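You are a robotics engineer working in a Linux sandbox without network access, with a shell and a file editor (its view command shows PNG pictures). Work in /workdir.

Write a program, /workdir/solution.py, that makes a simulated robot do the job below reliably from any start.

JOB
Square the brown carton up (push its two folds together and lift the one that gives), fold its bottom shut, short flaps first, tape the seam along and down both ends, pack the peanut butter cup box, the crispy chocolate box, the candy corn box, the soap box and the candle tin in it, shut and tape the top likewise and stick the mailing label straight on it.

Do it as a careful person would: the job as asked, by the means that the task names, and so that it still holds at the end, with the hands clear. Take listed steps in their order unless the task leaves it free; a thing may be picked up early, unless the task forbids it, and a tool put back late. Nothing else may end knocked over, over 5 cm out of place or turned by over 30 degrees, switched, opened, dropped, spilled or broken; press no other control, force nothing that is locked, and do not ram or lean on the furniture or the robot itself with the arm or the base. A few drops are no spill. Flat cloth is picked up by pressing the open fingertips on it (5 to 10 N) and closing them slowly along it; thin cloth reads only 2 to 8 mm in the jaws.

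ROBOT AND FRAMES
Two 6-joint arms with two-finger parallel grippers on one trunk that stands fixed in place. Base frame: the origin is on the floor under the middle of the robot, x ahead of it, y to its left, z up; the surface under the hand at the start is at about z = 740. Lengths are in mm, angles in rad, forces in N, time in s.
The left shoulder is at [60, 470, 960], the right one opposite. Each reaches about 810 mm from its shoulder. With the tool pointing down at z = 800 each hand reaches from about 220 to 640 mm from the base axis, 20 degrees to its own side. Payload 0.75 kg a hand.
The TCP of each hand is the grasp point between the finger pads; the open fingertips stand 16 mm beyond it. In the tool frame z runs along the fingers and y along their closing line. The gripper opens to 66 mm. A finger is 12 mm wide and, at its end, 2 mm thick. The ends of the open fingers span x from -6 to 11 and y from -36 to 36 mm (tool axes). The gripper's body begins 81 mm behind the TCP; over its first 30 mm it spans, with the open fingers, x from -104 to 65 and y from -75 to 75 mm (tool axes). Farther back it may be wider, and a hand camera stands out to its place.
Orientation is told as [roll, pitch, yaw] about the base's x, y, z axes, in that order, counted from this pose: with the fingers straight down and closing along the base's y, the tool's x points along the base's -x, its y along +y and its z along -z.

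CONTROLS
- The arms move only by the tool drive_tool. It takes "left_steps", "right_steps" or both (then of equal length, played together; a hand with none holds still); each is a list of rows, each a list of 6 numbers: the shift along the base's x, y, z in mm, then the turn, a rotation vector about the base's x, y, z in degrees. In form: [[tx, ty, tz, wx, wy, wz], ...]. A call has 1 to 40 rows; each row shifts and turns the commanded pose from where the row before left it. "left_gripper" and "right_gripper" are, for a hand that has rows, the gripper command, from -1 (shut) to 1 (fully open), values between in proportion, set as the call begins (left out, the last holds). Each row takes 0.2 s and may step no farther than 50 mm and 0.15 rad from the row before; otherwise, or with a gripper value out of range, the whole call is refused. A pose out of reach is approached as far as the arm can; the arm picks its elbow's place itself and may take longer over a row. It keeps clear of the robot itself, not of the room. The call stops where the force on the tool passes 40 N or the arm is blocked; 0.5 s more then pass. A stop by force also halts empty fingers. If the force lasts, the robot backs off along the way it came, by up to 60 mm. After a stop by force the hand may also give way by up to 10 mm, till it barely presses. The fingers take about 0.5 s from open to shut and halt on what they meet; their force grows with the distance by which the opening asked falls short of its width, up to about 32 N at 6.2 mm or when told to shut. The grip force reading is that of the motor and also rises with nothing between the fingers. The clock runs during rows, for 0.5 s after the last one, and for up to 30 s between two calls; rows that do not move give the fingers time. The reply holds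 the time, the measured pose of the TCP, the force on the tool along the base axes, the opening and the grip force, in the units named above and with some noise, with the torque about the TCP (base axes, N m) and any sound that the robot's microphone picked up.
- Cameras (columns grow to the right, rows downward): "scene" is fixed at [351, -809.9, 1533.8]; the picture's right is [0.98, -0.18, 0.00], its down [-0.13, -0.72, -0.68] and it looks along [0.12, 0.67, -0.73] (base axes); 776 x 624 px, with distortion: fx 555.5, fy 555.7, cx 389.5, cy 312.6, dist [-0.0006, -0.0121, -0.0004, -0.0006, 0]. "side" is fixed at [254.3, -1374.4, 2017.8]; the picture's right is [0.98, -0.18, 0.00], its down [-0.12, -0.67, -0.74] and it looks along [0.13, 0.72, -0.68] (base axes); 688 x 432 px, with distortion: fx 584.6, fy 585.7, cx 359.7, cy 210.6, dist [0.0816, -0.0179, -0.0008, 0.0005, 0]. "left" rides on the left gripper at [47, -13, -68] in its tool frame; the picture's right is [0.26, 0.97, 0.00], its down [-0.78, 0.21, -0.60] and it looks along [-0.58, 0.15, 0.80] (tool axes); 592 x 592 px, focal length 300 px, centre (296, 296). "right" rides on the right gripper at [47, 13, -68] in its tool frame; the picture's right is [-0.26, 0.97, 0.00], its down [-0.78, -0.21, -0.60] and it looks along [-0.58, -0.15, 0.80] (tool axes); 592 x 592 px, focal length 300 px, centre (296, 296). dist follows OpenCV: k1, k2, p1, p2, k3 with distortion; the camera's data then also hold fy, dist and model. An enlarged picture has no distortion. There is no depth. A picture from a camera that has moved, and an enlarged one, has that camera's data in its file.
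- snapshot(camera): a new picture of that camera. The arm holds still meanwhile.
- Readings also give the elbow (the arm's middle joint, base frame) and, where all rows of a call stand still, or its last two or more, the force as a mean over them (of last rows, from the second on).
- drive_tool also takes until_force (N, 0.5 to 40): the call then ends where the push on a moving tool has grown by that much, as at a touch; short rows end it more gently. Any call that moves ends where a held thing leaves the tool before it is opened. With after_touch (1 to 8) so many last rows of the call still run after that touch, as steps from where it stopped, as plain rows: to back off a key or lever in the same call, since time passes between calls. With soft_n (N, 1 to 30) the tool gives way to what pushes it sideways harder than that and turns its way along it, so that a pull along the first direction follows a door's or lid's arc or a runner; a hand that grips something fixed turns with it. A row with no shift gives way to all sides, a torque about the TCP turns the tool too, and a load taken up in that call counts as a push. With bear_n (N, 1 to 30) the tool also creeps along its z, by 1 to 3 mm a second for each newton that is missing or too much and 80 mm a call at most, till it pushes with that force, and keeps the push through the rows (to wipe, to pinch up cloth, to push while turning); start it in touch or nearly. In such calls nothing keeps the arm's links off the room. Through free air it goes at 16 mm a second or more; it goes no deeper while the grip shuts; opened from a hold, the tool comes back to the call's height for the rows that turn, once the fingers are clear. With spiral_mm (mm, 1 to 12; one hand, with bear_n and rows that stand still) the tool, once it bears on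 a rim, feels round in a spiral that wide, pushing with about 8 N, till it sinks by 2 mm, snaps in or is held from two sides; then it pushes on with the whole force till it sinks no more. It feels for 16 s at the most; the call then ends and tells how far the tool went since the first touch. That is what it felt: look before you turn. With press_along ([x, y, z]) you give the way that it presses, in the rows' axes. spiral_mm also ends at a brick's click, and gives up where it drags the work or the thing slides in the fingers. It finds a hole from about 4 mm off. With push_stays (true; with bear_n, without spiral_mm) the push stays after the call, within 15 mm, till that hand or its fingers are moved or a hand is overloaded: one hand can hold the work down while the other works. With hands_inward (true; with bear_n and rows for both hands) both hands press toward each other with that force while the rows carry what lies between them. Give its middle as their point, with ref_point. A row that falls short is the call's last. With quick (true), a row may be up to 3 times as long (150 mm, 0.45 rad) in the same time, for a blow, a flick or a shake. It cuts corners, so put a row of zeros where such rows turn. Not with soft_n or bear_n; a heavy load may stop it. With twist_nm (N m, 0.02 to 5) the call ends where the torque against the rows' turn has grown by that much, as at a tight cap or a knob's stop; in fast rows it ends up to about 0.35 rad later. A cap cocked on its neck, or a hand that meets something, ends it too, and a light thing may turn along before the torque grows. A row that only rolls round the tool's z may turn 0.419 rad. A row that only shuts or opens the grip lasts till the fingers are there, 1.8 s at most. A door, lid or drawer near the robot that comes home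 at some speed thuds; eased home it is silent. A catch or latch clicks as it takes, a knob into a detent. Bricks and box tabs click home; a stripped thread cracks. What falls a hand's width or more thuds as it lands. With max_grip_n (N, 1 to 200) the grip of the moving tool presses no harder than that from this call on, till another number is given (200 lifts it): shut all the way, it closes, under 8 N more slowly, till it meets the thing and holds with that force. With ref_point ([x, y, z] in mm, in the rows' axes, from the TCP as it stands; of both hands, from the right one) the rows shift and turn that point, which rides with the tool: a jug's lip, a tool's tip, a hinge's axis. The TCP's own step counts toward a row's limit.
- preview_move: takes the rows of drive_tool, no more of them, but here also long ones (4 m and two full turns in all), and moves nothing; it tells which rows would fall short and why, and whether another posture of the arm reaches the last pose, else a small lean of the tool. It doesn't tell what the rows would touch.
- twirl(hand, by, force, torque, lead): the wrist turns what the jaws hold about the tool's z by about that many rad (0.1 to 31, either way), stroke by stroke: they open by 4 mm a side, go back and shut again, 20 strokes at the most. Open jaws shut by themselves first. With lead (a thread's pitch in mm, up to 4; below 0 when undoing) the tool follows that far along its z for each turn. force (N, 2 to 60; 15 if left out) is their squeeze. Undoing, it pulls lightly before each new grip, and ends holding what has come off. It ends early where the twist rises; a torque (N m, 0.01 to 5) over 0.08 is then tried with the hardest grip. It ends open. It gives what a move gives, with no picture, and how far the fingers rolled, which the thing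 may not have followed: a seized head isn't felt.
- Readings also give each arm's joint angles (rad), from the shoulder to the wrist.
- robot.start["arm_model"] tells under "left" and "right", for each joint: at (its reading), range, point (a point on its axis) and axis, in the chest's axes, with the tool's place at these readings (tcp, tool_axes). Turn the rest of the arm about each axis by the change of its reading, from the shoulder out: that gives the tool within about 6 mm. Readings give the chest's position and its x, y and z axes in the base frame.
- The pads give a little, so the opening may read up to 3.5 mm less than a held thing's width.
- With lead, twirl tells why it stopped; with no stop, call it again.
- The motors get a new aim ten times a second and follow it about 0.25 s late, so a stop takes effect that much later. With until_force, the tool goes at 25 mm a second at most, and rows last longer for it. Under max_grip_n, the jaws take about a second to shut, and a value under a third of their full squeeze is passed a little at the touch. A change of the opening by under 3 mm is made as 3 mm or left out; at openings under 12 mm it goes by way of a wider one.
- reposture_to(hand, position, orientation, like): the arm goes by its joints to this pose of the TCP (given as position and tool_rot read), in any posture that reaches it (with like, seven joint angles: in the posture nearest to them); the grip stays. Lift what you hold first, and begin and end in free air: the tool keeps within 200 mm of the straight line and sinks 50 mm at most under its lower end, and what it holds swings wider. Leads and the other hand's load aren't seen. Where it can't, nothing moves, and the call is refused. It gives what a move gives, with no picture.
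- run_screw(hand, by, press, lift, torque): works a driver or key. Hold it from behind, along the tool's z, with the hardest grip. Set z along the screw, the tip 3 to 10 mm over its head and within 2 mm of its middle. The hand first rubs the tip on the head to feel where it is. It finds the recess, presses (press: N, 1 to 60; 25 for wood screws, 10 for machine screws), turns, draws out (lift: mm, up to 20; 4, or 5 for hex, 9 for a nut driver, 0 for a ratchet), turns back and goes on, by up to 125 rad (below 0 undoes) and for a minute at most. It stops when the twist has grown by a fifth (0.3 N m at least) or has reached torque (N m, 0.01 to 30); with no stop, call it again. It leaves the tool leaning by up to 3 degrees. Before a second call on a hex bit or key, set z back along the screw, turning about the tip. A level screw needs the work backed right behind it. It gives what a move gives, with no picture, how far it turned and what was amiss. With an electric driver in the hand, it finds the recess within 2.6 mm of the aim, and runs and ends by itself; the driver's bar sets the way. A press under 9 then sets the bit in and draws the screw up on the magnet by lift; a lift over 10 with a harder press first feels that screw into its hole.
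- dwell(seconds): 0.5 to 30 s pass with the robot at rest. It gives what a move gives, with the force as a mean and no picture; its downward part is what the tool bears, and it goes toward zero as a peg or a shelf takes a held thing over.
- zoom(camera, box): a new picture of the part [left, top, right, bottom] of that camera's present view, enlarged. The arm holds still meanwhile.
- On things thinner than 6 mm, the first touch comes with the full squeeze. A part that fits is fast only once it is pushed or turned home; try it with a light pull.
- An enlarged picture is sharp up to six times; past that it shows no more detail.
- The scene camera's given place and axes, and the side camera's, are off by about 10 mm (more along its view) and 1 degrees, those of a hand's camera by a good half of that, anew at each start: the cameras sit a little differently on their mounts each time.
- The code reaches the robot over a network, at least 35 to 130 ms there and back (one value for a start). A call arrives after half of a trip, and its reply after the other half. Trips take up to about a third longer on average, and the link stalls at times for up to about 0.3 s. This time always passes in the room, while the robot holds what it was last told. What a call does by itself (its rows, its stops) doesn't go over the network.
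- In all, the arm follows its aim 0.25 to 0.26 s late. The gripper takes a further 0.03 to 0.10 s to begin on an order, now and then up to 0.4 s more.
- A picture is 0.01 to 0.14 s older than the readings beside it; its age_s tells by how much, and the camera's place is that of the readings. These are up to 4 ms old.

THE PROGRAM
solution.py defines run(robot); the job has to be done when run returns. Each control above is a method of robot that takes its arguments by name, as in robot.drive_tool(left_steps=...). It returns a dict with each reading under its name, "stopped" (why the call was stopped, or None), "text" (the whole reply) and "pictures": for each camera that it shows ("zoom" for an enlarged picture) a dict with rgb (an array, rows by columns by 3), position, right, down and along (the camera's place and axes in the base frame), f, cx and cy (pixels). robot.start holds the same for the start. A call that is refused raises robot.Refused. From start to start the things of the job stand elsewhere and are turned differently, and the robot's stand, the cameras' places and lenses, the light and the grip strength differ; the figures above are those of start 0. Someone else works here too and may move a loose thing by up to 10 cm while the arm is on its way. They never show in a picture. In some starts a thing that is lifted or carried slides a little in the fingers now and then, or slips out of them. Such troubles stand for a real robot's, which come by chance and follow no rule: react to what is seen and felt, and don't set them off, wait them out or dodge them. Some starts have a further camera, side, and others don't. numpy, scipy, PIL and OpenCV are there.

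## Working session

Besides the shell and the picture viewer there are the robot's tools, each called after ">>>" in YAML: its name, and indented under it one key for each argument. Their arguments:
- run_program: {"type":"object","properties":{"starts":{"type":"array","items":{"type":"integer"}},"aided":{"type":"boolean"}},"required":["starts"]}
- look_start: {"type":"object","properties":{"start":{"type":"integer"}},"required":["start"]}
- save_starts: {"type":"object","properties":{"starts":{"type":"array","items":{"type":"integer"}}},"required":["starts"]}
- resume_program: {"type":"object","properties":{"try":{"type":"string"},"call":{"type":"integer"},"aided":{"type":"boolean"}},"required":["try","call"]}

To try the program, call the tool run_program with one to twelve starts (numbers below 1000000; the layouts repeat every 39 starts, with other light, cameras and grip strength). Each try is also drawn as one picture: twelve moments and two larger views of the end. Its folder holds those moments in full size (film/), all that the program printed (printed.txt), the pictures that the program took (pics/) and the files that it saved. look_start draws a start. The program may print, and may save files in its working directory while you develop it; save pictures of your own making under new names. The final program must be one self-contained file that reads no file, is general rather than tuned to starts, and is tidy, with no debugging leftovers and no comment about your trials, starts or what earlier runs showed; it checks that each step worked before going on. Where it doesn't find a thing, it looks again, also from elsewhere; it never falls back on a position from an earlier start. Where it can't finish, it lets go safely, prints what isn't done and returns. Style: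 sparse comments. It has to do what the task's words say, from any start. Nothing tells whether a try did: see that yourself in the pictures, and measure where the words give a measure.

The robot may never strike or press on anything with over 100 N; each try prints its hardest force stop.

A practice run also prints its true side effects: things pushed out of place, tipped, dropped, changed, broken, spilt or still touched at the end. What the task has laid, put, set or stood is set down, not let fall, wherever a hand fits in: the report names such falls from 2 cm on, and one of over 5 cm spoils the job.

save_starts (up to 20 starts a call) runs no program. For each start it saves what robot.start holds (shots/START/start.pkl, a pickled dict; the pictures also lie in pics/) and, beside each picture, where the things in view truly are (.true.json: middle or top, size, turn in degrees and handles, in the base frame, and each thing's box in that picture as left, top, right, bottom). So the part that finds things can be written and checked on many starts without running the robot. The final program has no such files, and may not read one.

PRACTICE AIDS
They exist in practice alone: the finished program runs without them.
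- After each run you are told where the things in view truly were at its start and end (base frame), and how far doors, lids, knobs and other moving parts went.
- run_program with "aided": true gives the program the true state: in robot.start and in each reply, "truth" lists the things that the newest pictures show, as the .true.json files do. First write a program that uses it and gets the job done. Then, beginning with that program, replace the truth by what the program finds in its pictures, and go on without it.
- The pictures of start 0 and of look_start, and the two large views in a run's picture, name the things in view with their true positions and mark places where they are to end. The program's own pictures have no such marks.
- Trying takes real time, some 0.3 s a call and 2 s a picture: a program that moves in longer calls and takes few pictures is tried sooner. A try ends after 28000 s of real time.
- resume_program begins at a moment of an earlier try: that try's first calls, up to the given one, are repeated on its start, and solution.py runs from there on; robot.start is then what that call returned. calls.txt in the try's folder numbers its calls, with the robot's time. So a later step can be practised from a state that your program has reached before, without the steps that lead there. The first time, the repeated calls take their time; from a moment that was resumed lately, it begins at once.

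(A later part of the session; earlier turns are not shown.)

```bash
cd /workdir && cat src/f_job.py
```

```text
# ---------------------------------------------------------------- the job

class Job(Rig):
    def __init__(self, robot):
        super().__init__(robot)
        self.bench, self.box, self.shape, self.angles = None, None, 'flat', {}
        self.grasp, self.gun_home = None, None

    # ------------------------------------------------------------ looking and moving about

    @property
    def rim(self):
        return RIM[self.shape]

    def look(self, hands=HANDS):
        return [View(self.arms[h], self.call('snapshot', camera=h)['pictures'][h]) for h in hands]

    def clear_height(self):
        shut = self.shape in RIM and min(self.angles.values(), default=0) > 40
        return max(850, HEIGHT[self.shape] + (-5 if shut else 25))

    def approach(self, poses, **options):
        self.swing({h: raised(h, pose, self.clear_height()) for h, pose in poses.items()}, **options)
        self.move(poses, speed=22)
        self.settle(poses)

    def rise(self, hands=HANDS):
        for h in hands:
            self.arms[h].trim = ZERO
        self.move({h: raised(h, self.arms[h].goal, self.clear_height()) for h in hands})

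    def inspect(self, shape=None, guess=None):
        """Both hands go to where they see the carton, and it is found anew."""
        self.shape, guess = shape or self.shape, guess or self.box
        self.rise()
        for turn in (0, 22, -18):
            self.swing(by_hand(lambda h: lookout(h, guess, HEIGHT[self.shape], turn)), left_gripper=1, right_gripper=1)
            if self.find_carton(self.look(), guess):
                return
        raise Trouble('the carton is not to be seen')

    def survey(self):
        views = []
        for h in HANDS:
            self.reposture(h, station(h, 0))
        for index in range(6):
            self.swing(by_hand(lambda h: station(h, index)), left_gripper=1, right_gripper=1)
            views += self.look()
        self.calibrate(views)
        self.find_things(views)
        self.gun_home = self.bench.gun
        self.inspect()

    def calibrate(self, views):
        for h, (offsets, mount_error) in calibration(views).items():
            arm = self.arms[h]
            arm.q, arm.offsets, arm.mount_error = arm.q + offsets - arm.offsets, offsets, mount_error
            arm.goal = forward(h, arm.q)

    # ------------------------------------------------------------ squaring and turning

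    def slide_flat(self, spot):
        flat = self.box
        self.approach(by_hand(lambda h: on_flat(h, flat, 14)))
        self.move(by_hand(lambda h: on_flat(h, flat, 0, 6)), speed=6)
        self.move(both(lambda h, s: on_flat(h, flat.toward(spot, s), 0, 6), (0.5, 1)), speed=6, turn=1.5)
        self.move(by_hand(lambda h: on_flat(h, spot, 20)), speed=10)
        self.inspect(guess=spot)

    def square_up(self):
        flat, tube = self.box, self.box.moved(0, 85)
        self.approach(by_hand(lambda h: beside_fold(h, flat, 216, 757)))
        self.move({'left': beside_fold('left', flat, 213, 742), 'right': beside_fold('right', flat, 216, 745)}, speed=5)
        self.move({'left': raising('left', flat, 0), 'right': beside_fold('right', flat, 190, 745)}, speed=5)
        self.move(both(lambda h, angle: raising(h, flat, angle), steps(4, 84, 4)))
        self.shape = 'tube'
        aside = raising('left', flat, 84) + 40 * flat.t
        self.move({'left': [aside + 20 * Z, aside + 190 * Z, on_back_wall(tube, 81, 35)]})
        self.move({'left': on_back_wall(tube, 81, 0, 7)}, speed=8)
        self.shift({'right': 30 * Z - 60 * flat.t})
        self.move({'left': [on_back_wall(tube, angle, 0, 7) for angle in steps(81, 135, 4.5)]})
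        self.wait(10)
        self.move({'left': [on_back_wall(tube, angle, 0, angle / 10 - 6.5) for angle in steps(135, 90, 7.5)]
                   + [on_back_wall(tube, 90, 40)]})
        self.inspect(guess=tube)

    def tip_up(self, spot):
        """Takes the lying carton by its near short flaps and stands it on its far end."""
        box, shape = self.box, 'bottom up' if self.shape == 'tube' else 'upright'
        depth = HALF_DEPTH + (FLAP if self.shape == 'tube' else SKIN)
        style = pinch_style(spot, depth)
        self.approach(by_hand(lambda h: pinching(h, box, depth, style, out=62)))
        self.move(by_hand(lambda h: pinching(h, box, depth, style)), speed=12)
        self.grip(HANDS, 0, 4, max_grip_n=200)
        for arm in self.arms.values():
            arm.loads = [(-Z, TIP)]
        self.move(both(lambda h, angle: pinching(h, box.toward(spot, angle / 90), depth, style, angle, 18),
                       steps(0, 90, 6)), speed=14, turn=4)
        self.shape, self.angles = shape, {}
        for arm in self.arms.values():
            arm.loads = []
        self.move(by_hand(lambda h: pinching(h, spot, depth, style, 90, -1)), speed=4)
        self.grip(HANDS, 66, 3)
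        self.move(by_hand(lambda h: raised(h, pinching(h, spot, depth, style, 90, out=25), HEIGHT[shape] - 15)))
        self.inspect(guess=spot)

    def twist(self, spot):
        """Turns the standing carton on the table, by two of its corners."""
        box, rim = self.box, self.rim
        self.approach(by_hand(lambda h: caging(h, box, rim, 22, 10)))
        self.move(by_hand(lambda h: caging(h, box, rim)), speed=8)
        self.move(both(lambda h, share: caging(h, box.toward(spot, share), rim), steps(0, 1, 0.1)[1:]), speed=10, turn=3)
        self.move(by_hand(lambda h: caging(h, spot, rim, 25, 10)), speed=12)
        self.inspect(guess=spot)

    def tip_over(self, spot):
        """Clamps the carton that stands bottom up between the hands and lays it on a long side."""
        box = self.box
        self.approach(by_hand(lambda h: clamping(h, box, out=25)), left_gripper=0.33, right_gripper=0.33)
        self.move(both(lambda h, push: clamping(h, box, out=push[0], force=push[1]), [(3, 0), (0, 6)]), speed=6)
        for arm in self.arms.values():
            arm.loads = [(-Z, TIP)]
        self.move(both(lambda h, angle: clamping(h, box.toward(spot, angle / 90), angle, 18, force=6), steps(0, 90, 6)),
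                  speed=10, turn=4)
        self.shape = 'on its side'
        for arm in self.arms.values():
            arm.loads = []
        self.move(by_hand(lambda h: clamping(h, spot, 90, force=6)), speed=4)
        self.move(both(lambda h, out: clamping(h, spot, 90, out / 3, out), (3, 30)), speed=8)
        self.inspect(guess=spot)

    # ------------------------------------------------------------ folding

    def fold_short_flaps(self, depths):
        """A flap stays down only when it has been bent well past level for a while."""
        box, rim = self.box, self.rim
        first = by_hand(lambda h: min(self.angles['short', h], 85))

        def pose(h, share, out=0):
            return on_short_flap(h, box, rim, first[h] + (depths[h] - first[h]) * share, out)
        self.approach(by_hand(lambda h: pose(h, 0, 22)))
        self.move(both(pose, steps(0, 1, 0.05)), speed=10)
        self.wait(10)
        self.move(by_hand(lambda h: [on_short_flap(h, box, rim, depths[h] * share, 6) for share in steps(1, 0.55, 0.1)]))
        self.inspect()

    def fold_long_flaps(self):
        box, rim = self.box, self.rim
        first = by_hand(lambda h: min(self.angles['long', h], 60))
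        self.approach(by_hand(lambda h: on_long_flap(h, box, rim, first[h], 28)), left_gripper=-1, right_gripper=-1)
        self.move(both(lambda h, s: on_long_flap(h, box, rim, first[h] + (90 - first[h]) * s), steps(0, 1, 0.08)), speed=10)
        self.hold_long_flaps()

    def fold_long_flaps_over_contents(self):
        """The short flap over the treats springs back, so it is held till the near long flap lies over it."""
        box, rim = self.box, self.rim

        def holding_short(angle, out=0):
            return on_short_flap('left', box, rim, angle, out, 30, 55)
        first = self.angles['short', 'left']
        self.approach({'left': holding_short(first, 22), 'right': on_long_flap('right', box, rim, 0, 28)},
                      left_gripper=-1, right_gripper=-1)
        self.move({'left': [holding_short(angle) for angle in steps(first, 97, 8)]}, speed=10)
        self.move({'right': [on_long_flap('right', box, rim, angle) for angle in steps(0, 42, 7)]}, speed=10)
        self.move({'left': [holding_short(90, 8), holding_short(90, 8) + 45 * box.t + 40 * Z]})
        self.rise(['left'])
        self.approach({'left': on_long_flap('left', box, rim, 0, 28)})
        self.move({'left': [on_long_flap('left', box, rim, angle) for angle in steps(0, 42, 7)]}, speed=10)
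        self.move(both(lambda h, angle: on_long_flap(h, box, rim, angle), steps(42, 90, 7)), speed=10)
        self.hold_long_flaps()

    def hold_long_flaps(self):
        box, rim = self.box, self.rim
        self.move(by_hand(lambda h: on_long_flap(h, box, rim, 90, press=2)))
        self.wait(10)
        self.move(both(lambda h, angle: on_long_flap(h, box, rim, angle, 6), steps(90, 40, 10)))
        self.inspect()

    # ------------------------------------------------------------ taping

    def take_gun(self):
        right, plain = self.arms['right'], Grasp(0)
        for turn in (0, 25, -25):
            gun = self.bench.gun
            self.swing({'right': watching('right', gun.at(-130, 40, GUN_Z), gun.yaw + 180 + turn, 130, 1030)})
            if self.find_gun(self.look(['right'])):
                break
        else:
            raise Trouble('the tape gun is not to be seen')
        gun = self.bench.gun
        self.swing({'right': plain.lying(gun, 130)})
        self.move({'right': plain.lying(gun, 45)})
        self.settle(['right'])
        self.move({'right': plain.lying(gun)}, speed=7)
        self.settle(['right'])
        self.grip(['right'], 0, 5, max_grip_n=200)
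        if not 17 < right.opening < 26:
            raise Trouble('the handle of the tape gun is not in the hand')
        self.grasp = Grasp(4)
        right.loads = self.grasp.loads
        self.shift({'right': 140 * Z}, speed=10)

    def return_gun(self):
        right, grasp, home = self.arms['right'], self.grasp, self.gun_home
        self.swing({'right': grasp.lying(home, 170)}, turn=4)
        self.move({'right': grasp.lying(home, 30)}, speed=15)
        self.settle(['right'])
        self.move({'right': grasp.lying(home)}, speed=5)
        right.loads, right.point, self.grasp, self.bench.gun = [], TIP, None, home
        self.move({'right': right.goal})
        self.grip(['right'], 66, 4)
        self.shift({'right': 110 * Z}, speed=15)

    def roll(self, points, force=ZERO, steer=None):
        """Rolls the gun through the points, and then corrects its course along the axes given."""
        self.move({'right': [self.grasp.rolling(self.box, *point, force) for point in points]}, speed=5, turn=1.6)
        self.correct('right', self.box.n if steer is None else steer, 0.5)

    def roll_along_wall(self, points, side):
        box, right = self.box, self.arms['right']
        t, z, lean = points[0]
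        self.settle(['right'], 3)
        right.trim = right.trim - box.t * (box.t @ right.trim)
        self.roll([(t + 2 * side, z, lean)], steer=[box.n, Z])
        for point in points:
            self.roll([point], -2.5 * side * Y, [box.n, Z])

    def run_tape(self):
        box, rim, right = self.box, self.rim, self.arms['right']
        top = rim + SKIN
        first_end, seam, second_end = tape_track(top)
        z = seam[0][1]
        self.swing({'right': self.grasp.rolling(box, -205, top - 20, -20),
                    'left': watching('left', box.at(0, -150, top), box.yaw + 75, 270, top + 190)}, turn=4)
        self.find_grasp(self.look())
        right.point, right.loads = self.grasp.roller, self.grasp.loads
        self.approach({'left': straddling(box, rim, 56)})
        self.move({'left': straddling(box, rim, 0, 8)}, speed=7)

        self.move({'right': self.grasp.rolling(box, -152, *first_end[0][1:])}, speed=10, turn=3)
        self.roll_along_wall(first_end, -1)
        self.roll([(-141, top - 6, -28), (-141, z + 10, -20), (-114, z + 9, -5)], steer=[box.n, box.t])
        right.trim = right.trim * (1, 1, 0)
        for point in seam[:3]:
            self.roll([point], -6.5 * Z)
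        self.move({'left': [straddling(box, rim, 30) + 25 * box.t, steadying(box, rim, 50) + 45 * box.n + 90 * box.t,
                            steadying(box, rim, 40) + 45 * box.n]})
        for point in seam[3:-1]:
            self.roll([point], -6.5 * Z)
        self.move({'left': steadying(box, rim, 14)})
        self.move({'left': steadying(box, rim, 0, 8)}, speed=6)
        self.roll(seam[-1:], -6.5 * Z)
        self.roll([(116, z + 8, 42), (146, z + 8, 44), (146, *second_end[0][1:])], steer=np.eye(3))
        self.roll_along_wall(second_end, 1)
        t, z, _ = second_end[-1]
        self.roll([(t, z, 32)], -2.5 * Y)
        self.move({'right': self.grasp.rolling(box, t + 25, z, 30)}, speed=6)

        self.shift({'left': 50 * Z + 50 * box.n})
        self.swing({'left': lookout('left', box, HEIGHT[self.shape], 20) + 70 * Y})
        self.move({'right': [self.grasp.rolling(box, *point) for point in
                             [(t + 25, top + 40, 25), (0, top + 45, 20), (-170, top + 45, -5)]]}, speed=20, turn=4)

    def tape(self):
        self.take_gun()
        self.run_tape()
        self.return_gun()
        self.inspect()

    # ------------------------------------------------------------ packing

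    def locate(self, treat):
        for turn in (0, 35, -35):
            place = self.bench.treats[treat]
            heading = bearing(SHOULDER['left'] - place.at()) + turn
            self.swing({'left': watching('left', place.at(z=760), heading, 110, 1020)}, left_gripper=1)
            if self.find_treat(treat, self.look(['left'])):
                return
        raise Trouble(f'the {treat.name} is not to be seen')

    def pick(self, treat, lean):
        """Comes down on the treat, looking once more from just above it."""
        for _ in range(4):
            place = self.bench.treats[treat]
            inward = bearing(SHOULDER['left'] - place.at())
            yaw = inward if treat.length == treat.width else inward + wrap(place.yaw - inward, 180)
            if lean == treat.lean:
                yaw = 120 + wrap(yaw - 120, 180)
            pose = holding(treat, place.at(z=self.bench.level(place)), rot(Z, yaw), lean)
            if norm((self.arms['left'].goal.p - pose.p)[:2]) > 20:
                self.swing({'left': raised('left', pose, 860)})
            self.move({'left': pose + 42 * Z})
            self.settle(['left'])
            if not self.find_treat(treat, self.look(['left'])):
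                raise Trouble(f'the {treat.name} is gone')
            if self.bench.treats[treat].near(place, 3, 360 if treat.length == treat.width else 5):
                break
        self.move({'left': pose}, speed=8)
        self.grip(['left'], 0, 3, max_grip_n=18)
        if abs(self.arms['left'].opening - treat.width) > 6:
            raise Trouble(f'the {treat.name} is not in the hand')
        self.move({'left': pose + 55 * Z}, speed=12)

    def bring_nearer(self, treat, lean):
        spot = self.bench.spot_for_treat(treat, self.box)
        self.pick(treat, lean)
        pose = holding(treat, spot.at(z=self.bench.level(spot)), spot.R, lean)
        self.move({'left': [pose + 55 * Z, pose + 12 * Z]}, speed=18)
        self.settle(['left'])
        self.move({'left': pose + -Z}, speed=4)
        self.grip(['left'], 66, 3)
        self.move({'left': pose + 70 * Z})
        self.bench.treats[treat] = spot

    def pack(self, treat):
        self.locate(treat)
        place = self.bench.treats[treat]
        inward = bearing(SHOULDER['left'] - place.at())
        R = rot(Z, inward if treat.length == treat.width else inward + wrap(place.yaw - inward, 180))
        lean = easiest(lambda lean: strain('left', holding(treat, place.at(z=BOARD), R, lean)) - 8, range(0, 50, 4))
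        if lean:
            self.bring_nearer(treat, lean + 4)
        self.pick(treat, treat.lean)
        box, floor, entry = self.box, TABLE + 7.5 + treat.base, 42 + treat.offset
        self.move({'left': raised('left', self.arms['left'].goal, 975)})
        self.swing({'left': stowing(treat, box, entry, 942)})
        self.settle(['left'])
        self.move({'left': stowing(treat, box, entry if treat.offset else treat.t, floor + 40)}, speed=20)
        self.move({'left': stowing(treat, box, treat.t - 8, floor + 8)}, speed=10)
        self.settle(['left'])
        self.move({'left': stowing(treat, box, treat.t, floor - 1)}, speed=4)
        self.grip(['left'], treat.width + 9, 3)
        del self.bench.treats[treat]
        self.move({'left': stowing(treat, box, treat.t, floor + 25)}, speed=8)
        self.move({'left': [stowing(treat, box, entry if treat.offset else treat.t, floor + 60),
                            stowing(treat, box, entry, 938)]})
        self.inspect()

    # ------------------------------------------------------------ labelling

    def label(self):
        top = self.rim + SKIN
        for turn in (0, 30, -30):
            label = self.bench.label
            self.swing({'right': watching('right', label.at(z=LABEL_Z), label.yaw + 180 + turn, 110, 1040)})
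            if self.find_label(self.look(['right'])):
                break
        else:
            raise Trouble('the label is not to be seen')
        label, spot = self.bench.label, self.box.moved(-40, 0, 90)
        self.approach({'right': holding_label(label, LABEL_Z, 35)}, right_gripper=0.55)
        self.move({'right': holding_label(label, LABEL_Z, 0, -2)}, speed=8)
        self.settle(['right'], 1.5)
        self.grip(['right'], 0, 4, max_grip_n=200)
        self.move({'right': [holding_label(label, LABEL_Z, *way) for way in ((-5, 20), (-14, 55), (-14, 115))]}, speed=10)
        self.swing({'right': holding_label(spot, top, -24, 95), 'left': patting(spot, top, 90, 110)})
        self.move({'right': holding_label(spot, top, -24, 66)})
        self.settle(['right'], 1.5)
        aim_at = self.find_label_in_hand(self.look(), spot)
        self.move({'right': holding_label(aim_at, top, -24, 66)})
        self.settle(['right'], 1.5)
        self.move({'right': [holding_label(aim_at, top, *way) for way in ((-24, 55), (-12, 35), (-4, 18), (0, 2))]}, speed=5)
        self.move({'left': patting(spot, top, 38, 15)}, left_gripper=0.3)
        self.pat(spot, 38)
        self.pat(spot, 0)
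        self.grip(['right'], 16)
        self.move({'right': [holding_label(aim_at, top, 30), holding_label(aim_at, top, 60, 10)]}, speed=6)
        self.move({'right': holding_label(aim_at, top, 110, 90)})
        self.pat(spot, -38)
        self.inspect()

    def pat(self, spot, along):
        top = self.rim + SKIN
        self.move({'left': [raised('left', self.arms['left'].goal, top + 20), patting(spot, top, along, 20)]}, speed=12)
        self.move({'left': patting(spot, top, along, 0, 6)}, speed=7)

    # ------------------------------------------------------------ the steps

    def step_square(self):
        self.spot = self.bench.spot_for_bottom()
        for _ in range(2):
            spot = self.bench.spot_for_flat(self.box, self.spot)
            if not spot.near(self.box, 5, 2):
                self.slide_flat(spot)
        self.square_up()

    def step_stand(self):
        self.tip_up(self.spot)

    def step_bottom_short(self):
        self.fold_short_flaps({'left': 150, 'right': 150})

    def step_bottom_long(self):
        self.fold_long_flaps()

    def step_twist(self):
        self.twist(self.bench.spot_for_taping(self.box, self.rim))

    def step_turn_over(self):
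        self.twist(self.spot)
        self.spot = self.bench.spot_for_packing()
        self.tip_over(self.bench.spot_for_lying(self.spot))

    def step_pack(self):
        for treat in TREATS:
            self.pack(treat)

    def step_top_short(self):
        self.fold_short_flaps({'left': 100, 'right': 150})

    STEPS = ['survey', 'step_square', 'step_stand', 'step_bottom_short', 'step_bottom_long', 'step_twist', 'tape',
             'step_turn_over', 'step_stand', 'step_pack', 'step_top_short', 'fold_long_flaps_over_contents',
             'step_twist', 'tape', 'label']
```

```bash
cd /workdir && cat dev/h.py dev/sim.py dev/mock2.py dev/lay.py build.py sh.sh last.sh mont.py
```

```text
import sys,os,pickle,time
from sol import *
import sol
np.set_printoptions(precision=1, suppress=True, linewidth=220)
LOG=open('log.txt','a')
def log(*a): print(*a,file=LOG,flush=True)
Base=getattr(sol,'Job',Rig)
class Dev(Base):
    watch=['C']; verbose=False
    def __init__(s,robot,run=None,call=0,old=False):
        os.makedirs('st',exist_ok=True); s.count=call; s.truth=None; s.time=0
        if run and not old:
            d=pickle.load(open(f'/workdir/runs/{run}/st/{call}','rb')); s.__dict__.update(d); s.robot=robot
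        elif run:
            n,cal,raw,cmd,mem=pickle.load(open(f'/workdir/runs/{run}/st/{call}','rb')); Rig.__init__(s,robot); s.cams=mem['cams']; s.old=mem
            for h,a in s.arms.items(): a.offsets,a.mount_error=cal[h][:6],cal[h][6:]; a.restart()
        else:
            Base.__init__(s,robot)
            s.cams={c:{**{k:v for k,v in p.items() if k!='rgb'},'shape':p['rgb'].shape} for c,p in robot.start['pictures'].items()}
        s.reply=robot.start
    def save(s): pickle.dump({k:v for k,v in s.__dict__.items() if k not in('robot','reply','views')},open(f'st/{s.count}','wb'))
    def keep(s):
        if s.count and not os.path.exists(f'st/{s.count}'): s.save()
    def drive(s,paths,**k):
        s.keep(); before={h:s.arms[h].angles for h in paths}; Base.drive(s,paths,**k)
        with open('rec.pkl','ab') as f:
            for h in paths:
                a=s.arms[h]; pickle.dump(dict(n=s.count,h=h,q0=before[h],q=a.angles,qc=inverse(h,a.sent,a.angles),lead=a.lead,F=a.goal.F,point=a.point,loads=a.loads,off=a.offsets,opening=a.opening),f)
    def reposture(s,*a,**k): s.keep(); return Base.reposture(s,*a,**k)
    def call(s,control,**k):
        if control in('snapshot','dwell'): s.keep()
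        r=Base.call(s,control,**k); s.count+=1
        if 'time' in r and control!='snapshot': s.reply=r; s.time=r['time']
        if r.get('truth'): s.truth=r['truth']
        if r.get('stopped'): log('STOP',s.count,r['stopped'][:110])
        if r.get('heard') and s.verbose: log('  heard',s.count,r['heard'])
        return r
    def status(s,tag='',hands=HANDS):
        t=f'[{s.count}] {tag} t={s.time}'
        for h in hands:
            a=s.arms[h]; t+=f' | {h[0]} {a.tip} e{-a.error} r{np.degrees(norm(to_rotvec(a.goal.R@a.pose.R.T))):.1f} F{np.array(s.reply.get(h+"_force",0))} o{a.opening}'
        log(t)
    def peek(s,tag='',cam='scene',at=(430,0,830),r=330,show=True):
        c=s.cams[cam]; P=(vec(*at)-c['position'])@np.column_stack([c['right'],c['down'],c['along']]); u=P[:2]/P[2]*c['f']+(c['cx'],c['cy']); k=r*c['f']/norm(P); H,W=c['shape'][:2]
        box=[int(max(0,u[0]-k)),int(max(0,u[1]-k*.8)),int(min(W,u[0]+k)),int(min(H,u[1]+k*.8))]
        if not os.path.exists(f'st/{s.count}'): s.save()
        r=s.robot.zoom(camera=cam,box=box); s.count+=1
        cv2.imwrite(f'p{s.count:03d}_{tag}.png',r['pictures']['zoom']['rgb'][:,:,::-1]); s.truth=r.get('truth')
        if show and s.truth: s.show()
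    def show(s):
        o=[]
        for t in s.truth:
            n=t['name'].replace('brown carton','C').replace(' flap','').replace('bottom','B').replace('top','T')
            if 'now' in t: o.append(f"{n[2:]}={t['now']:.0f}")
            elif n in s.watch: o.append(f"{n} {t['centre']} y{t['yaw']} t{t['tilt']}")
        log('     ',', '.join(sorted(o)))
    def tr(s,cam='scene'): s.call('snapshot',camera=cam); s.truth and s.show()
    def thing(s,name): return next((t for t in s.truth or () if t['name']==name),None)
    def hp(s,h,tag=''):
        r=s.call('snapshot',camera=h); cv2.imwrite(f'p{s.count:03d}_{h[0]}{tag}.png',r['pictures'][h]['rgb'][:,:,::-1])
        a=s.arms[h]; pickle.dump((h,r['pictures'][h],a.angles,a.offsets,a.mount_error,r.get('truth')),open(f'view{s.count}.pkl','wb'))
"""kinematic + collision dry run of the job: sim.py [starts]"""
import sys,os; sys.path.insert(0,'/workdir/dev')
from sol import *
import sol, lay, inspect as insp
np.set_printoptions(precision=1, suppress=True, linewidth=220)
def bench(s):
    L=lay.layout(s); lab=Place(*L['label'][:2],L['tyaw']); T={t:Place(*u['centre'][:2],u['yaw']) for t,u in zip(TREATS,L['treats'])}
    return Bench(lab.moved(-199,469),[(lab.moved(-5,74),TOOL_BOARD),(T[TREATS[0]].moved(-95,-45),TREAT_BOARD)],lab.moved(135,93),lab,T),Place(*L['c'][:2],L['yaw'])
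def boxpts(lo,hi,n=(3,3,2)): return np.array(list(itertools.product(*[np.linspace(a,b,k) for a,b,k in zip(lo,hi,n)])))
BODY=[((-34,-75,-100),(25,75,-72)),((-113,-25,-140),(-60,25,-92)),((25,-12,-96),(65,25,-73)),((-35,-35,-230),(35,35,-100))]
def handpts(o):
    f=[(x,s*(o/2+y),z) for s in(1,-1) for x,y,z in((-1,1.5,16),(9,1.5,16),(-14,12,-20),(17,12,-12),(-27,26,-55),(24,20,-38),(29,26,-52))]
    return np.vstack([f]+[boxpts(*b,(3,5,2) if i==0 else (3,2,3)) for i,b in enumerate(BODY)])
GUN=np.array([ROLL_AT+(54*cos(a),54*sin(a),z) for a in range(0,360,30) for z in(-27,27)]+[(x,y,z) for x in(-294,-230) for y in(23,43) for z in(-15,15)]+[(0,0,-25),(0,0,25),(-12,25,25),(-12,25,-25)])
def depth(P,lo,hi): return np.minimum(P-lo,np.array(hi)-P).min(1).max()
class Mock:
    def __init__(s,n):
        import pickle; s.start=pickle.load(open(f'/workdir/shots/{n}/start.pkl','rb')); s.t=0; s.o=by_hand(lambda h:66); s.calls=0; s.pics=0
class Sim(Job):
    def __init__(s,n):
        s.n=n; super().__init__(Mock(n)); s.issues={}; s.B,s.flat=bench(n); s.held=None; s.notes=[]
    def where(s): return next(f.function for f in insp.stack(0) if f.function in vars(Job) and f.function not in('approach','rise','roll','pat','look'))+':'+s.shape[:3]
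    def issue(s,k,v):
        k=s.w+' '+k; s.issues[k]=max(s.issues.get(k,-1e9),v)
    def call(s,c,**k):
        s.robot.calls+=1; s.robot.t+=k.get('seconds',0); return dict(stopped=None)
    def look(s,hands=HANDS): s.robot.pics+=len(hands); return []
    def calibrate(s,v): pass
    def reposture(s,h,goal,near=None): a=s.arms[h]; a.goal=goal; a.q=a.angles=inverse(h,goal,near); a.sent=a.command(goal,a.q)
    def find_things(s,v): s.bench,s.box=s.B,s.flat
    def find_carton(s,v,g):
        s.box=g; f=[x.function for x in insp.stack(0)]
        if 'tip_up' in f: s.angles={(k,h):0 for k in('short','long') for h in HANDS}; s.notes.append(f'up{g}')
        if 'twist' in f or 'slide_flat' in f or 'tip_over' in f: s.notes.append(f[2][:5]+str(g))
        if 'fold_short_flaps' in f: s.angles.update({('short',h):90 if h=='right' or s.shape!='upright' else 61 for h in HANDS})
        if 'hold_long_flaps' in f: s.angles={(k,h):53 if k=='long' else 90 for k in('short','long') for h in HANDS}
        return True
    def find_gun(s,v): return True
    find_label=find_gun
    def find_grasp(s,v): s.grasp=Grasp(8)
    def find_treat(s,t,v): s.held=t; return True
    def find_label_in_hand(s,v,spot): return spot
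    def drive(s,paths,**k):
        s.w=s.where(); n=len(next(iter(paths.values()))); s.robot.t+=n*.2+.6; s.robot.calls+=1
        for h in paths:
            if h+'_gripper' in k:
                o=(k[h+'_gripper']+1)*33
                if o==0 and 'take_gun' in s.w: o=22
                if o==0 and 'pick' in s.w: o=s.held.width
                s.arms[h].opening=o
        for i in range(n):
            for h in paths:
                a=s.arms[h]; q0=a.q; sent=a.sent; g=paths[h][i]
                q=inverse(h,g,a.q); a.goal,a.q,a.angles=g,q,q
                if np.abs(q-q0).max()>.3: s.issue(h[0]+' jump',np.abs(q-q0).max())
                if joint_room(q)<.08: s.issue(h[0]+f' limit{np.argmin(np.minimum(q-LOWEST,HIGHEST-q))+1}',-joint_room(q))
                if q[4]<.15: s.issue(h[0]+' q5',-q[4])
                if stretch(h,g)>590: s.issue(h[0]+' reach',stretch(h,g))
                M=shoulder_moment(h,q,a.loads)
                if M>1.51: s.issue(h[0]+' M',M*100)
            if s.bench is None: continue
            P={h:a.goal.p+handpts(a.opening)@a.goal.R.T for h,a in s.arms.items()}
            if s.grasp: g=s.arms['right'].goal; P['gun']=g.at(s.grasp.roller)+GUN@(g.R@s.grasp.R).T
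            B=s.bench
            obs=[('platform',Place(0,0,0),(-300,-700,700),(178,700,832)),('feeder',B.label,(-33,-60,740),(85,60,821)),('card',B.edge,(490,-190,740),(600,215,1000))]
            if not s.grasp: obs+=[('roll',B.gun,(-155,8,740),(-63,110,804)),('handle',B.gun,(-294,23,740),(-167,43,790))]
            obs+=[(t.name[:4],p,(-t.length/2,-t.width/2,740),(t.length/2,t.width/2,746+t.height)) for t,p in B.treats.items() if not(t is s.held and s.w[:4] in('pick','pack','brin'))]
            free=[f.function for f in insp.stack(0)[:6]]
            if 'swing' in free or s.w[:4] in('take','retu','pick','brin','loca'):
                H=s.clear_height()-25; hf={'flat':(137,205),'tube':(137,124),'on its side':(137,124)}.get(s.shape,FOOTPRINT)
                if s.w[:4] not in('insp',) and s.shape!='flat' and len(paths)+(s.w[:4]!='fold')>1: obs.append(('carton',s.box,(-hf[0],-hf[1],740),(*hf,H if not(s.w[:3] in('lab','run')) else s.rim+2)))
            for h,p in P.items():
                if i%2 and i<n-1: continue
                for name,pl,lo,hi in obs:
                    if name in('handle','roll') and s.w[:4] in('take','retu') and h=='right': continue
                    d=depth(pl.local(p),lo,hi)
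                    if d>-3: s.issue(f'{h[0]} hits {name}',d)
                if p[:,2].min()<738: s.issue(h[0]+' table',740-p[:,2].min())
                o='left' if h!='left' else 'right'; g=s.arms[o].goal; loc=(p-g.p)@g.R
                d=max(depth(loc,*b) for b in BODY+[((-20,-s.arms[o].opening/2-12,-72),(20,s.arms[o].opening/2+12,10))])
                if d>-8: s.issue(h[0]+' hits other hand',d)
    def settle(s,*a,**k): s.robot.t+=.8; s.robot.calls+=1
if __name__=='__main__':
    import time; tot={}
    for n in [int(a) for a in sys.argv[1:] if a.isdigit()] or range(39):
        t0=time.time(); j=Sim(n)
        for st in j.STEPS: getattr(j,st)()
        if '-v' in sys.argv: print(n,f't={j.robot.t:.0f} calls={j.robot.calls} pics={j.robot.pics} cpu={time.time()-t0:.0f}',j.flat,*[x.replace(' turned','') for x in j.notes])
        for k,v in j.issues.items(): tot.setdefault(k,[]).append((v,n))
    for k,v in sorted(tot.items()): print(k,len(v),' '.join(f'{n}:{x:.3g}' for x,n in sorted(v)[::-1][:7]))
"""dry run of solution.py: kinematics only"""
import sys,os,re,runpy,pickle,shutil; sys.path.insert(0,'/workdir/dev'); shutil.rmtree('/tmp/m',True); os.makedirs('/tmp/m'); os.chdir('/tmp/m')
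from h import *
import h as H, lay
src=open('/workdir/solution.py').read(); m=re.search(r"Dev\(robot,'(\w+)',(\d+)",src)
st=pickle.load(open(f'/workdir/runs/{m[1]}/st/{m[2]}','rb'))
class Mock:
    def __init__(s):
        s.t=0
        if isinstance(st,tuple): s.q={h:st[4].get('q'+h) if 'q'+h in st[4] else inverse(h,Pose(*st[2][h])) for h in HANDS}; s.cmd={h:forward(h,s.q[h]) for h in HANDS}
        else: s.q={h:st['arms'][h].angles for h in HANDS}; s.cmd={h:st['arms'][h].sent for h in HANDS}
        s.start=s.reply(); s.start['pictures']={}
    def reply(s):
        r=dict(time=round(s.t,1),stopped=None,text='')
        for h in HANDS:
            q=s.q[h] if 'B' not in globals() else B.arms[h].q-B.arms[h].offsets; P=forward(h,q)
            r.update({h+'_position':P.p,h+'_tool_rot':Rotation.from_matrix(P.R@DOWN).as_euler('xyz'),h+'_joint angles':np.insert(q,2,0),h+'_force':[0,0,0],h+'_opening':22})
        return r
    def drive_tool(s,**k):
        out=''
        for h in HANDS:
            Q=[s.q[h]]; W=[0]; M=[0]
            for r in k.get(h+'_steps',[]):
                P=s.cmd[h]; s.cmd[h]=Pose(P.p+r[:3],from_rotvec(np.radians(r[3:]))@P.R); s.q[h]=inverse(h,s.cmd[h],s.q[h]); Q.append(s.q[h]); n=len(Q); W.append(stretch(h,s.cmd[h])); M.append(shoulder_moment(h,B.arms[h].q,B.arms[h].loads))
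            if len(Q)>1:
                Q=np.array(Q); d=np.abs(np.diff(Q,axis=0)).max(); mg=min(joint_room(q) for q in Q)
                if d>0.25 or mg<0.15 or max(W)>590 or max(M)>1.5 or '-v' in sys.argv: out+=f' {h} step {d:.2f} margin {mg:.2f} w {max(W):.0f} M {max(M):.2f} q {Q[-1].round(2).tolist()}'
        s.t+=n*.2+.5
        if out: print('  call',B.count+1,out)
        return s.reply()
    def dwell(s,seconds): s.t+=seconds; return s.reply()
    def reposture_to(s,hand,position,orientation,like):
        s.cmd[hand]=Pose(position,Rotation.from_euler('xyz',orientation).as_matrix()@DOWN); s.q[hand]=inverse(hand,s.cmd[hand],np.delete(like,2)); B.arms[hand].q=s.q[hand]+B.arms[hand].offsets; return s.reply()
def nop(s,*a,**k): s.count+=1; s.truth=list(lay.things(16).values())
Dev.peek=Dev.tr=Dev.hp=nop
init=Dev.__init__
def i2(s,*a,**k):
    global B; init(s,*a,**k); B=s
Dev.__init__=i2
r=Mock(); runpy.run_path('/workdir/solution.py')['run'](r); print('mock ok',round(r.t))
import sys; sys.path.insert(0,'/workdir/dev')
import json,numpy as np,cv2
from kin import *
def things(s):
    th={}
    for c in ['scene','left','right','side']:
        try: d=json.load(open(f'/workdir/shots/{s}/pics/000_{c}.true.json'))
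        except: continue
        for t in d['things']: th[t['name']]=t
    return th
def rect(c,w,h,yaw):
    R=Rz(np.radians(yaw))[:2,:2]; return np.array([c[:2]+R@vec(a*w/2,b*h/2) for a,b in((1,1),(-1,1),(-1,-1),(1,-1))])
def layout(s):
    th=things(s);L={}
    c=th['brown carton'];L['yaw']=c['yaw']+90;R=Rz(np.radians(L['yaw']));L['c']=vec(*c['centre'])+R@vec(0,-85,0)
    l=th['mailing label'];L['tyaw']=l['yaw']+90;Rt=Rz(np.radians(L['tyaw']));L['label']=vec(*l['centre'])
    L['roller']=L['label']+Rt@vec(135,93,-46)
    L['treats']=[th[n] for n in('peanut butter cup box','crispy chocolate box','candy corn box','soap box','candle tin')]
    t=th['candle tin'];L['byaw']=t['yaw'];L['board']=vec(*t['centre'])+Rz(np.radians(t['yaw']))@vec(-9.5,128,0)
    return L
if __name__=='__main__':
    ims=[]
    for s in range(39):
        L=layout(s);im=np.full((150,270,3),255,np.uint8);P=lambda p:np.array([(680-np.asarray(p)[...,1])/5,(860-np.asarray(p)[...,0])/5]).T.astype(np.int32)
        Rt=Rz(np.radians(L['tyaw']))
        cv2.fillPoly(im,[P(rect(L['label']+Rt@vec(-5,74,0),330,280,L['tyaw']))],(200,200,200))
        cv2.fillPoly(im,[P(rect(L['board'],200,320,L['byaw']))],(200,230,230))
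        cv2.polylines(im,[P(rect(L['c'],274,410,L['yaw']))],1,(0,80,160))
        cv2.polylines(im,[P(rect(L['c'],101,410,L['yaw']))],1,(0,80,160))
        roll=L['roller']+Rt@vec(-109,58,0)
        cv2.circle(im,tuple(P(roll)),11,(0,128,255),-1);cv2.line(im,tuple(P(L['roller']+Rt@vec(-167,33,0))),tuple(P(L['roller']+Rt@vec(-294,33,0))),0,4)
        cv2.fillPoly(im,[P(rect(L['label']+Rt@vec(26,0,0),118,120,L['tyaw']))],(90,90,90))
        for t in L['treats']: cv2.fillPoly(im,[P(rect(vec(*t['centre']),*t['size'][:2],t['yaw']))],(0,160,0))
        for y in(470,-470): cv2.circle(im,tuple(P(vec(60,y))),118,(255,150,150),1)
        cv2.putText(im,str(s),(2,12),0,0.45,(0,0,255));ims.append(im)
        R=Rz(np.radians(L['yaw']));fr=L['c']+R@vec(0,-205,0);fl=L['c']+R@vec(0,205,0)
        dt=min(-cv2.pointPolygonTest(rect(vec(*t['centre']),*t['size'][:2],t['yaw']).astype(np.float32),tuple(fl[:2]),True) for t in L['treats'])
        db=-cv2.pointPolygonTest(rect(L['board'],200,320,L['byaw']).astype(np.float32),tuple(fl[:2]),True)
        dk=-cv2.pointPolygonTest(rect(L['label']+Rt@vec(-5,74,0),330,280,L['tyaw']).astype(np.float32),tuple(fr[:2]),True)
        print(s,'roll %.0f tb %.0f treat %.0f brd %.0f;'%(np.linalg.norm((fr-roll)[:2])-54,dk,dt,db),end=' ')
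    ims+=[ims[0]*0]*3
    cv2.imwrite('/workdir/v/a.png',np.vstack([np.hstack(ims[i:i+7]) for i in range(0,42,7)]))
"""build.py final | build.py <experiment file>"""
import sys,glob,shutil
src=''.join(open(f).read() for f in sorted(glob.glob('/workdir/src/*.py')))
open('/workdir/dev/sol.py','w').write(src)
if len(sys.argv)>1:
    if sys.argv[1]=='final': open('/workdir/solution.py','w').write(src)
    else: open('/workdir/solution.py','w').write("import sys; sys.path.insert(0,'/workdir/dev')\nfrom h import *\n"+open(sys.argv[1]).read())
#!/bin/bash
# show last run: log + montage of peeks
D=$(/workdir/last.sh); echo $D; cut -c1-${W:-260} $D/log.txt | tail -${N:-60}; grep -v "^truly" $D/printed.txt | tail -8 | cut -c1-300
python3 -c "import cv2,numpy;cv2.imwrite(\"/workdir/v/a.png\",numpy.zeros((8,8,3)))" 2>/dev/null; F=$(ls $D/p[0-9]*.png 2>/dev/null); [ -n "$F" ] && python3 /workdir/mont.py /workdir/v/a.png ${1:-4} ${2:-400} $F
#!/bin/bash
ls -d /workdir/runs/* | sort -t/ -k4 -n | tail -${1:-1} | head -1
import sys,cv2,numpy as np,glob,os
# usage: mont.py out cols width files...
out,cols,w=sys.argv[1],int(sys.argv[2]),int(sys.argv[3])
ims=[]
for f in sys.argv[4:]:
    rot=False
    if f.endswith('@'): rot=True;f=f[:-1]
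    im=cv2.imread(f)
    if rot: im=im[::-1,::-1].copy()
    im=cv2.resize(im,(w,int(im.shape[0]*w/im.shape[1])),interpolation=cv2.INTER_AREA)
    cv2.putText(im,os.path.basename(f)[:-4],(3,14),0,0.5,(0,255,0),1)
    ims.append(im)
h=max(i.shape[0] for i in ims)
ims=[np.pad(i,((0,h-i.shape[0]),(0,0),(0,0))) for i in ims]
while len(ims)%cols: ims.append(ims[0]*0)
cv2.imwrite(out,np.vstack([np.hstack(ims[i:i+cols]) for i in range(0,len(ims),cols)]))
```

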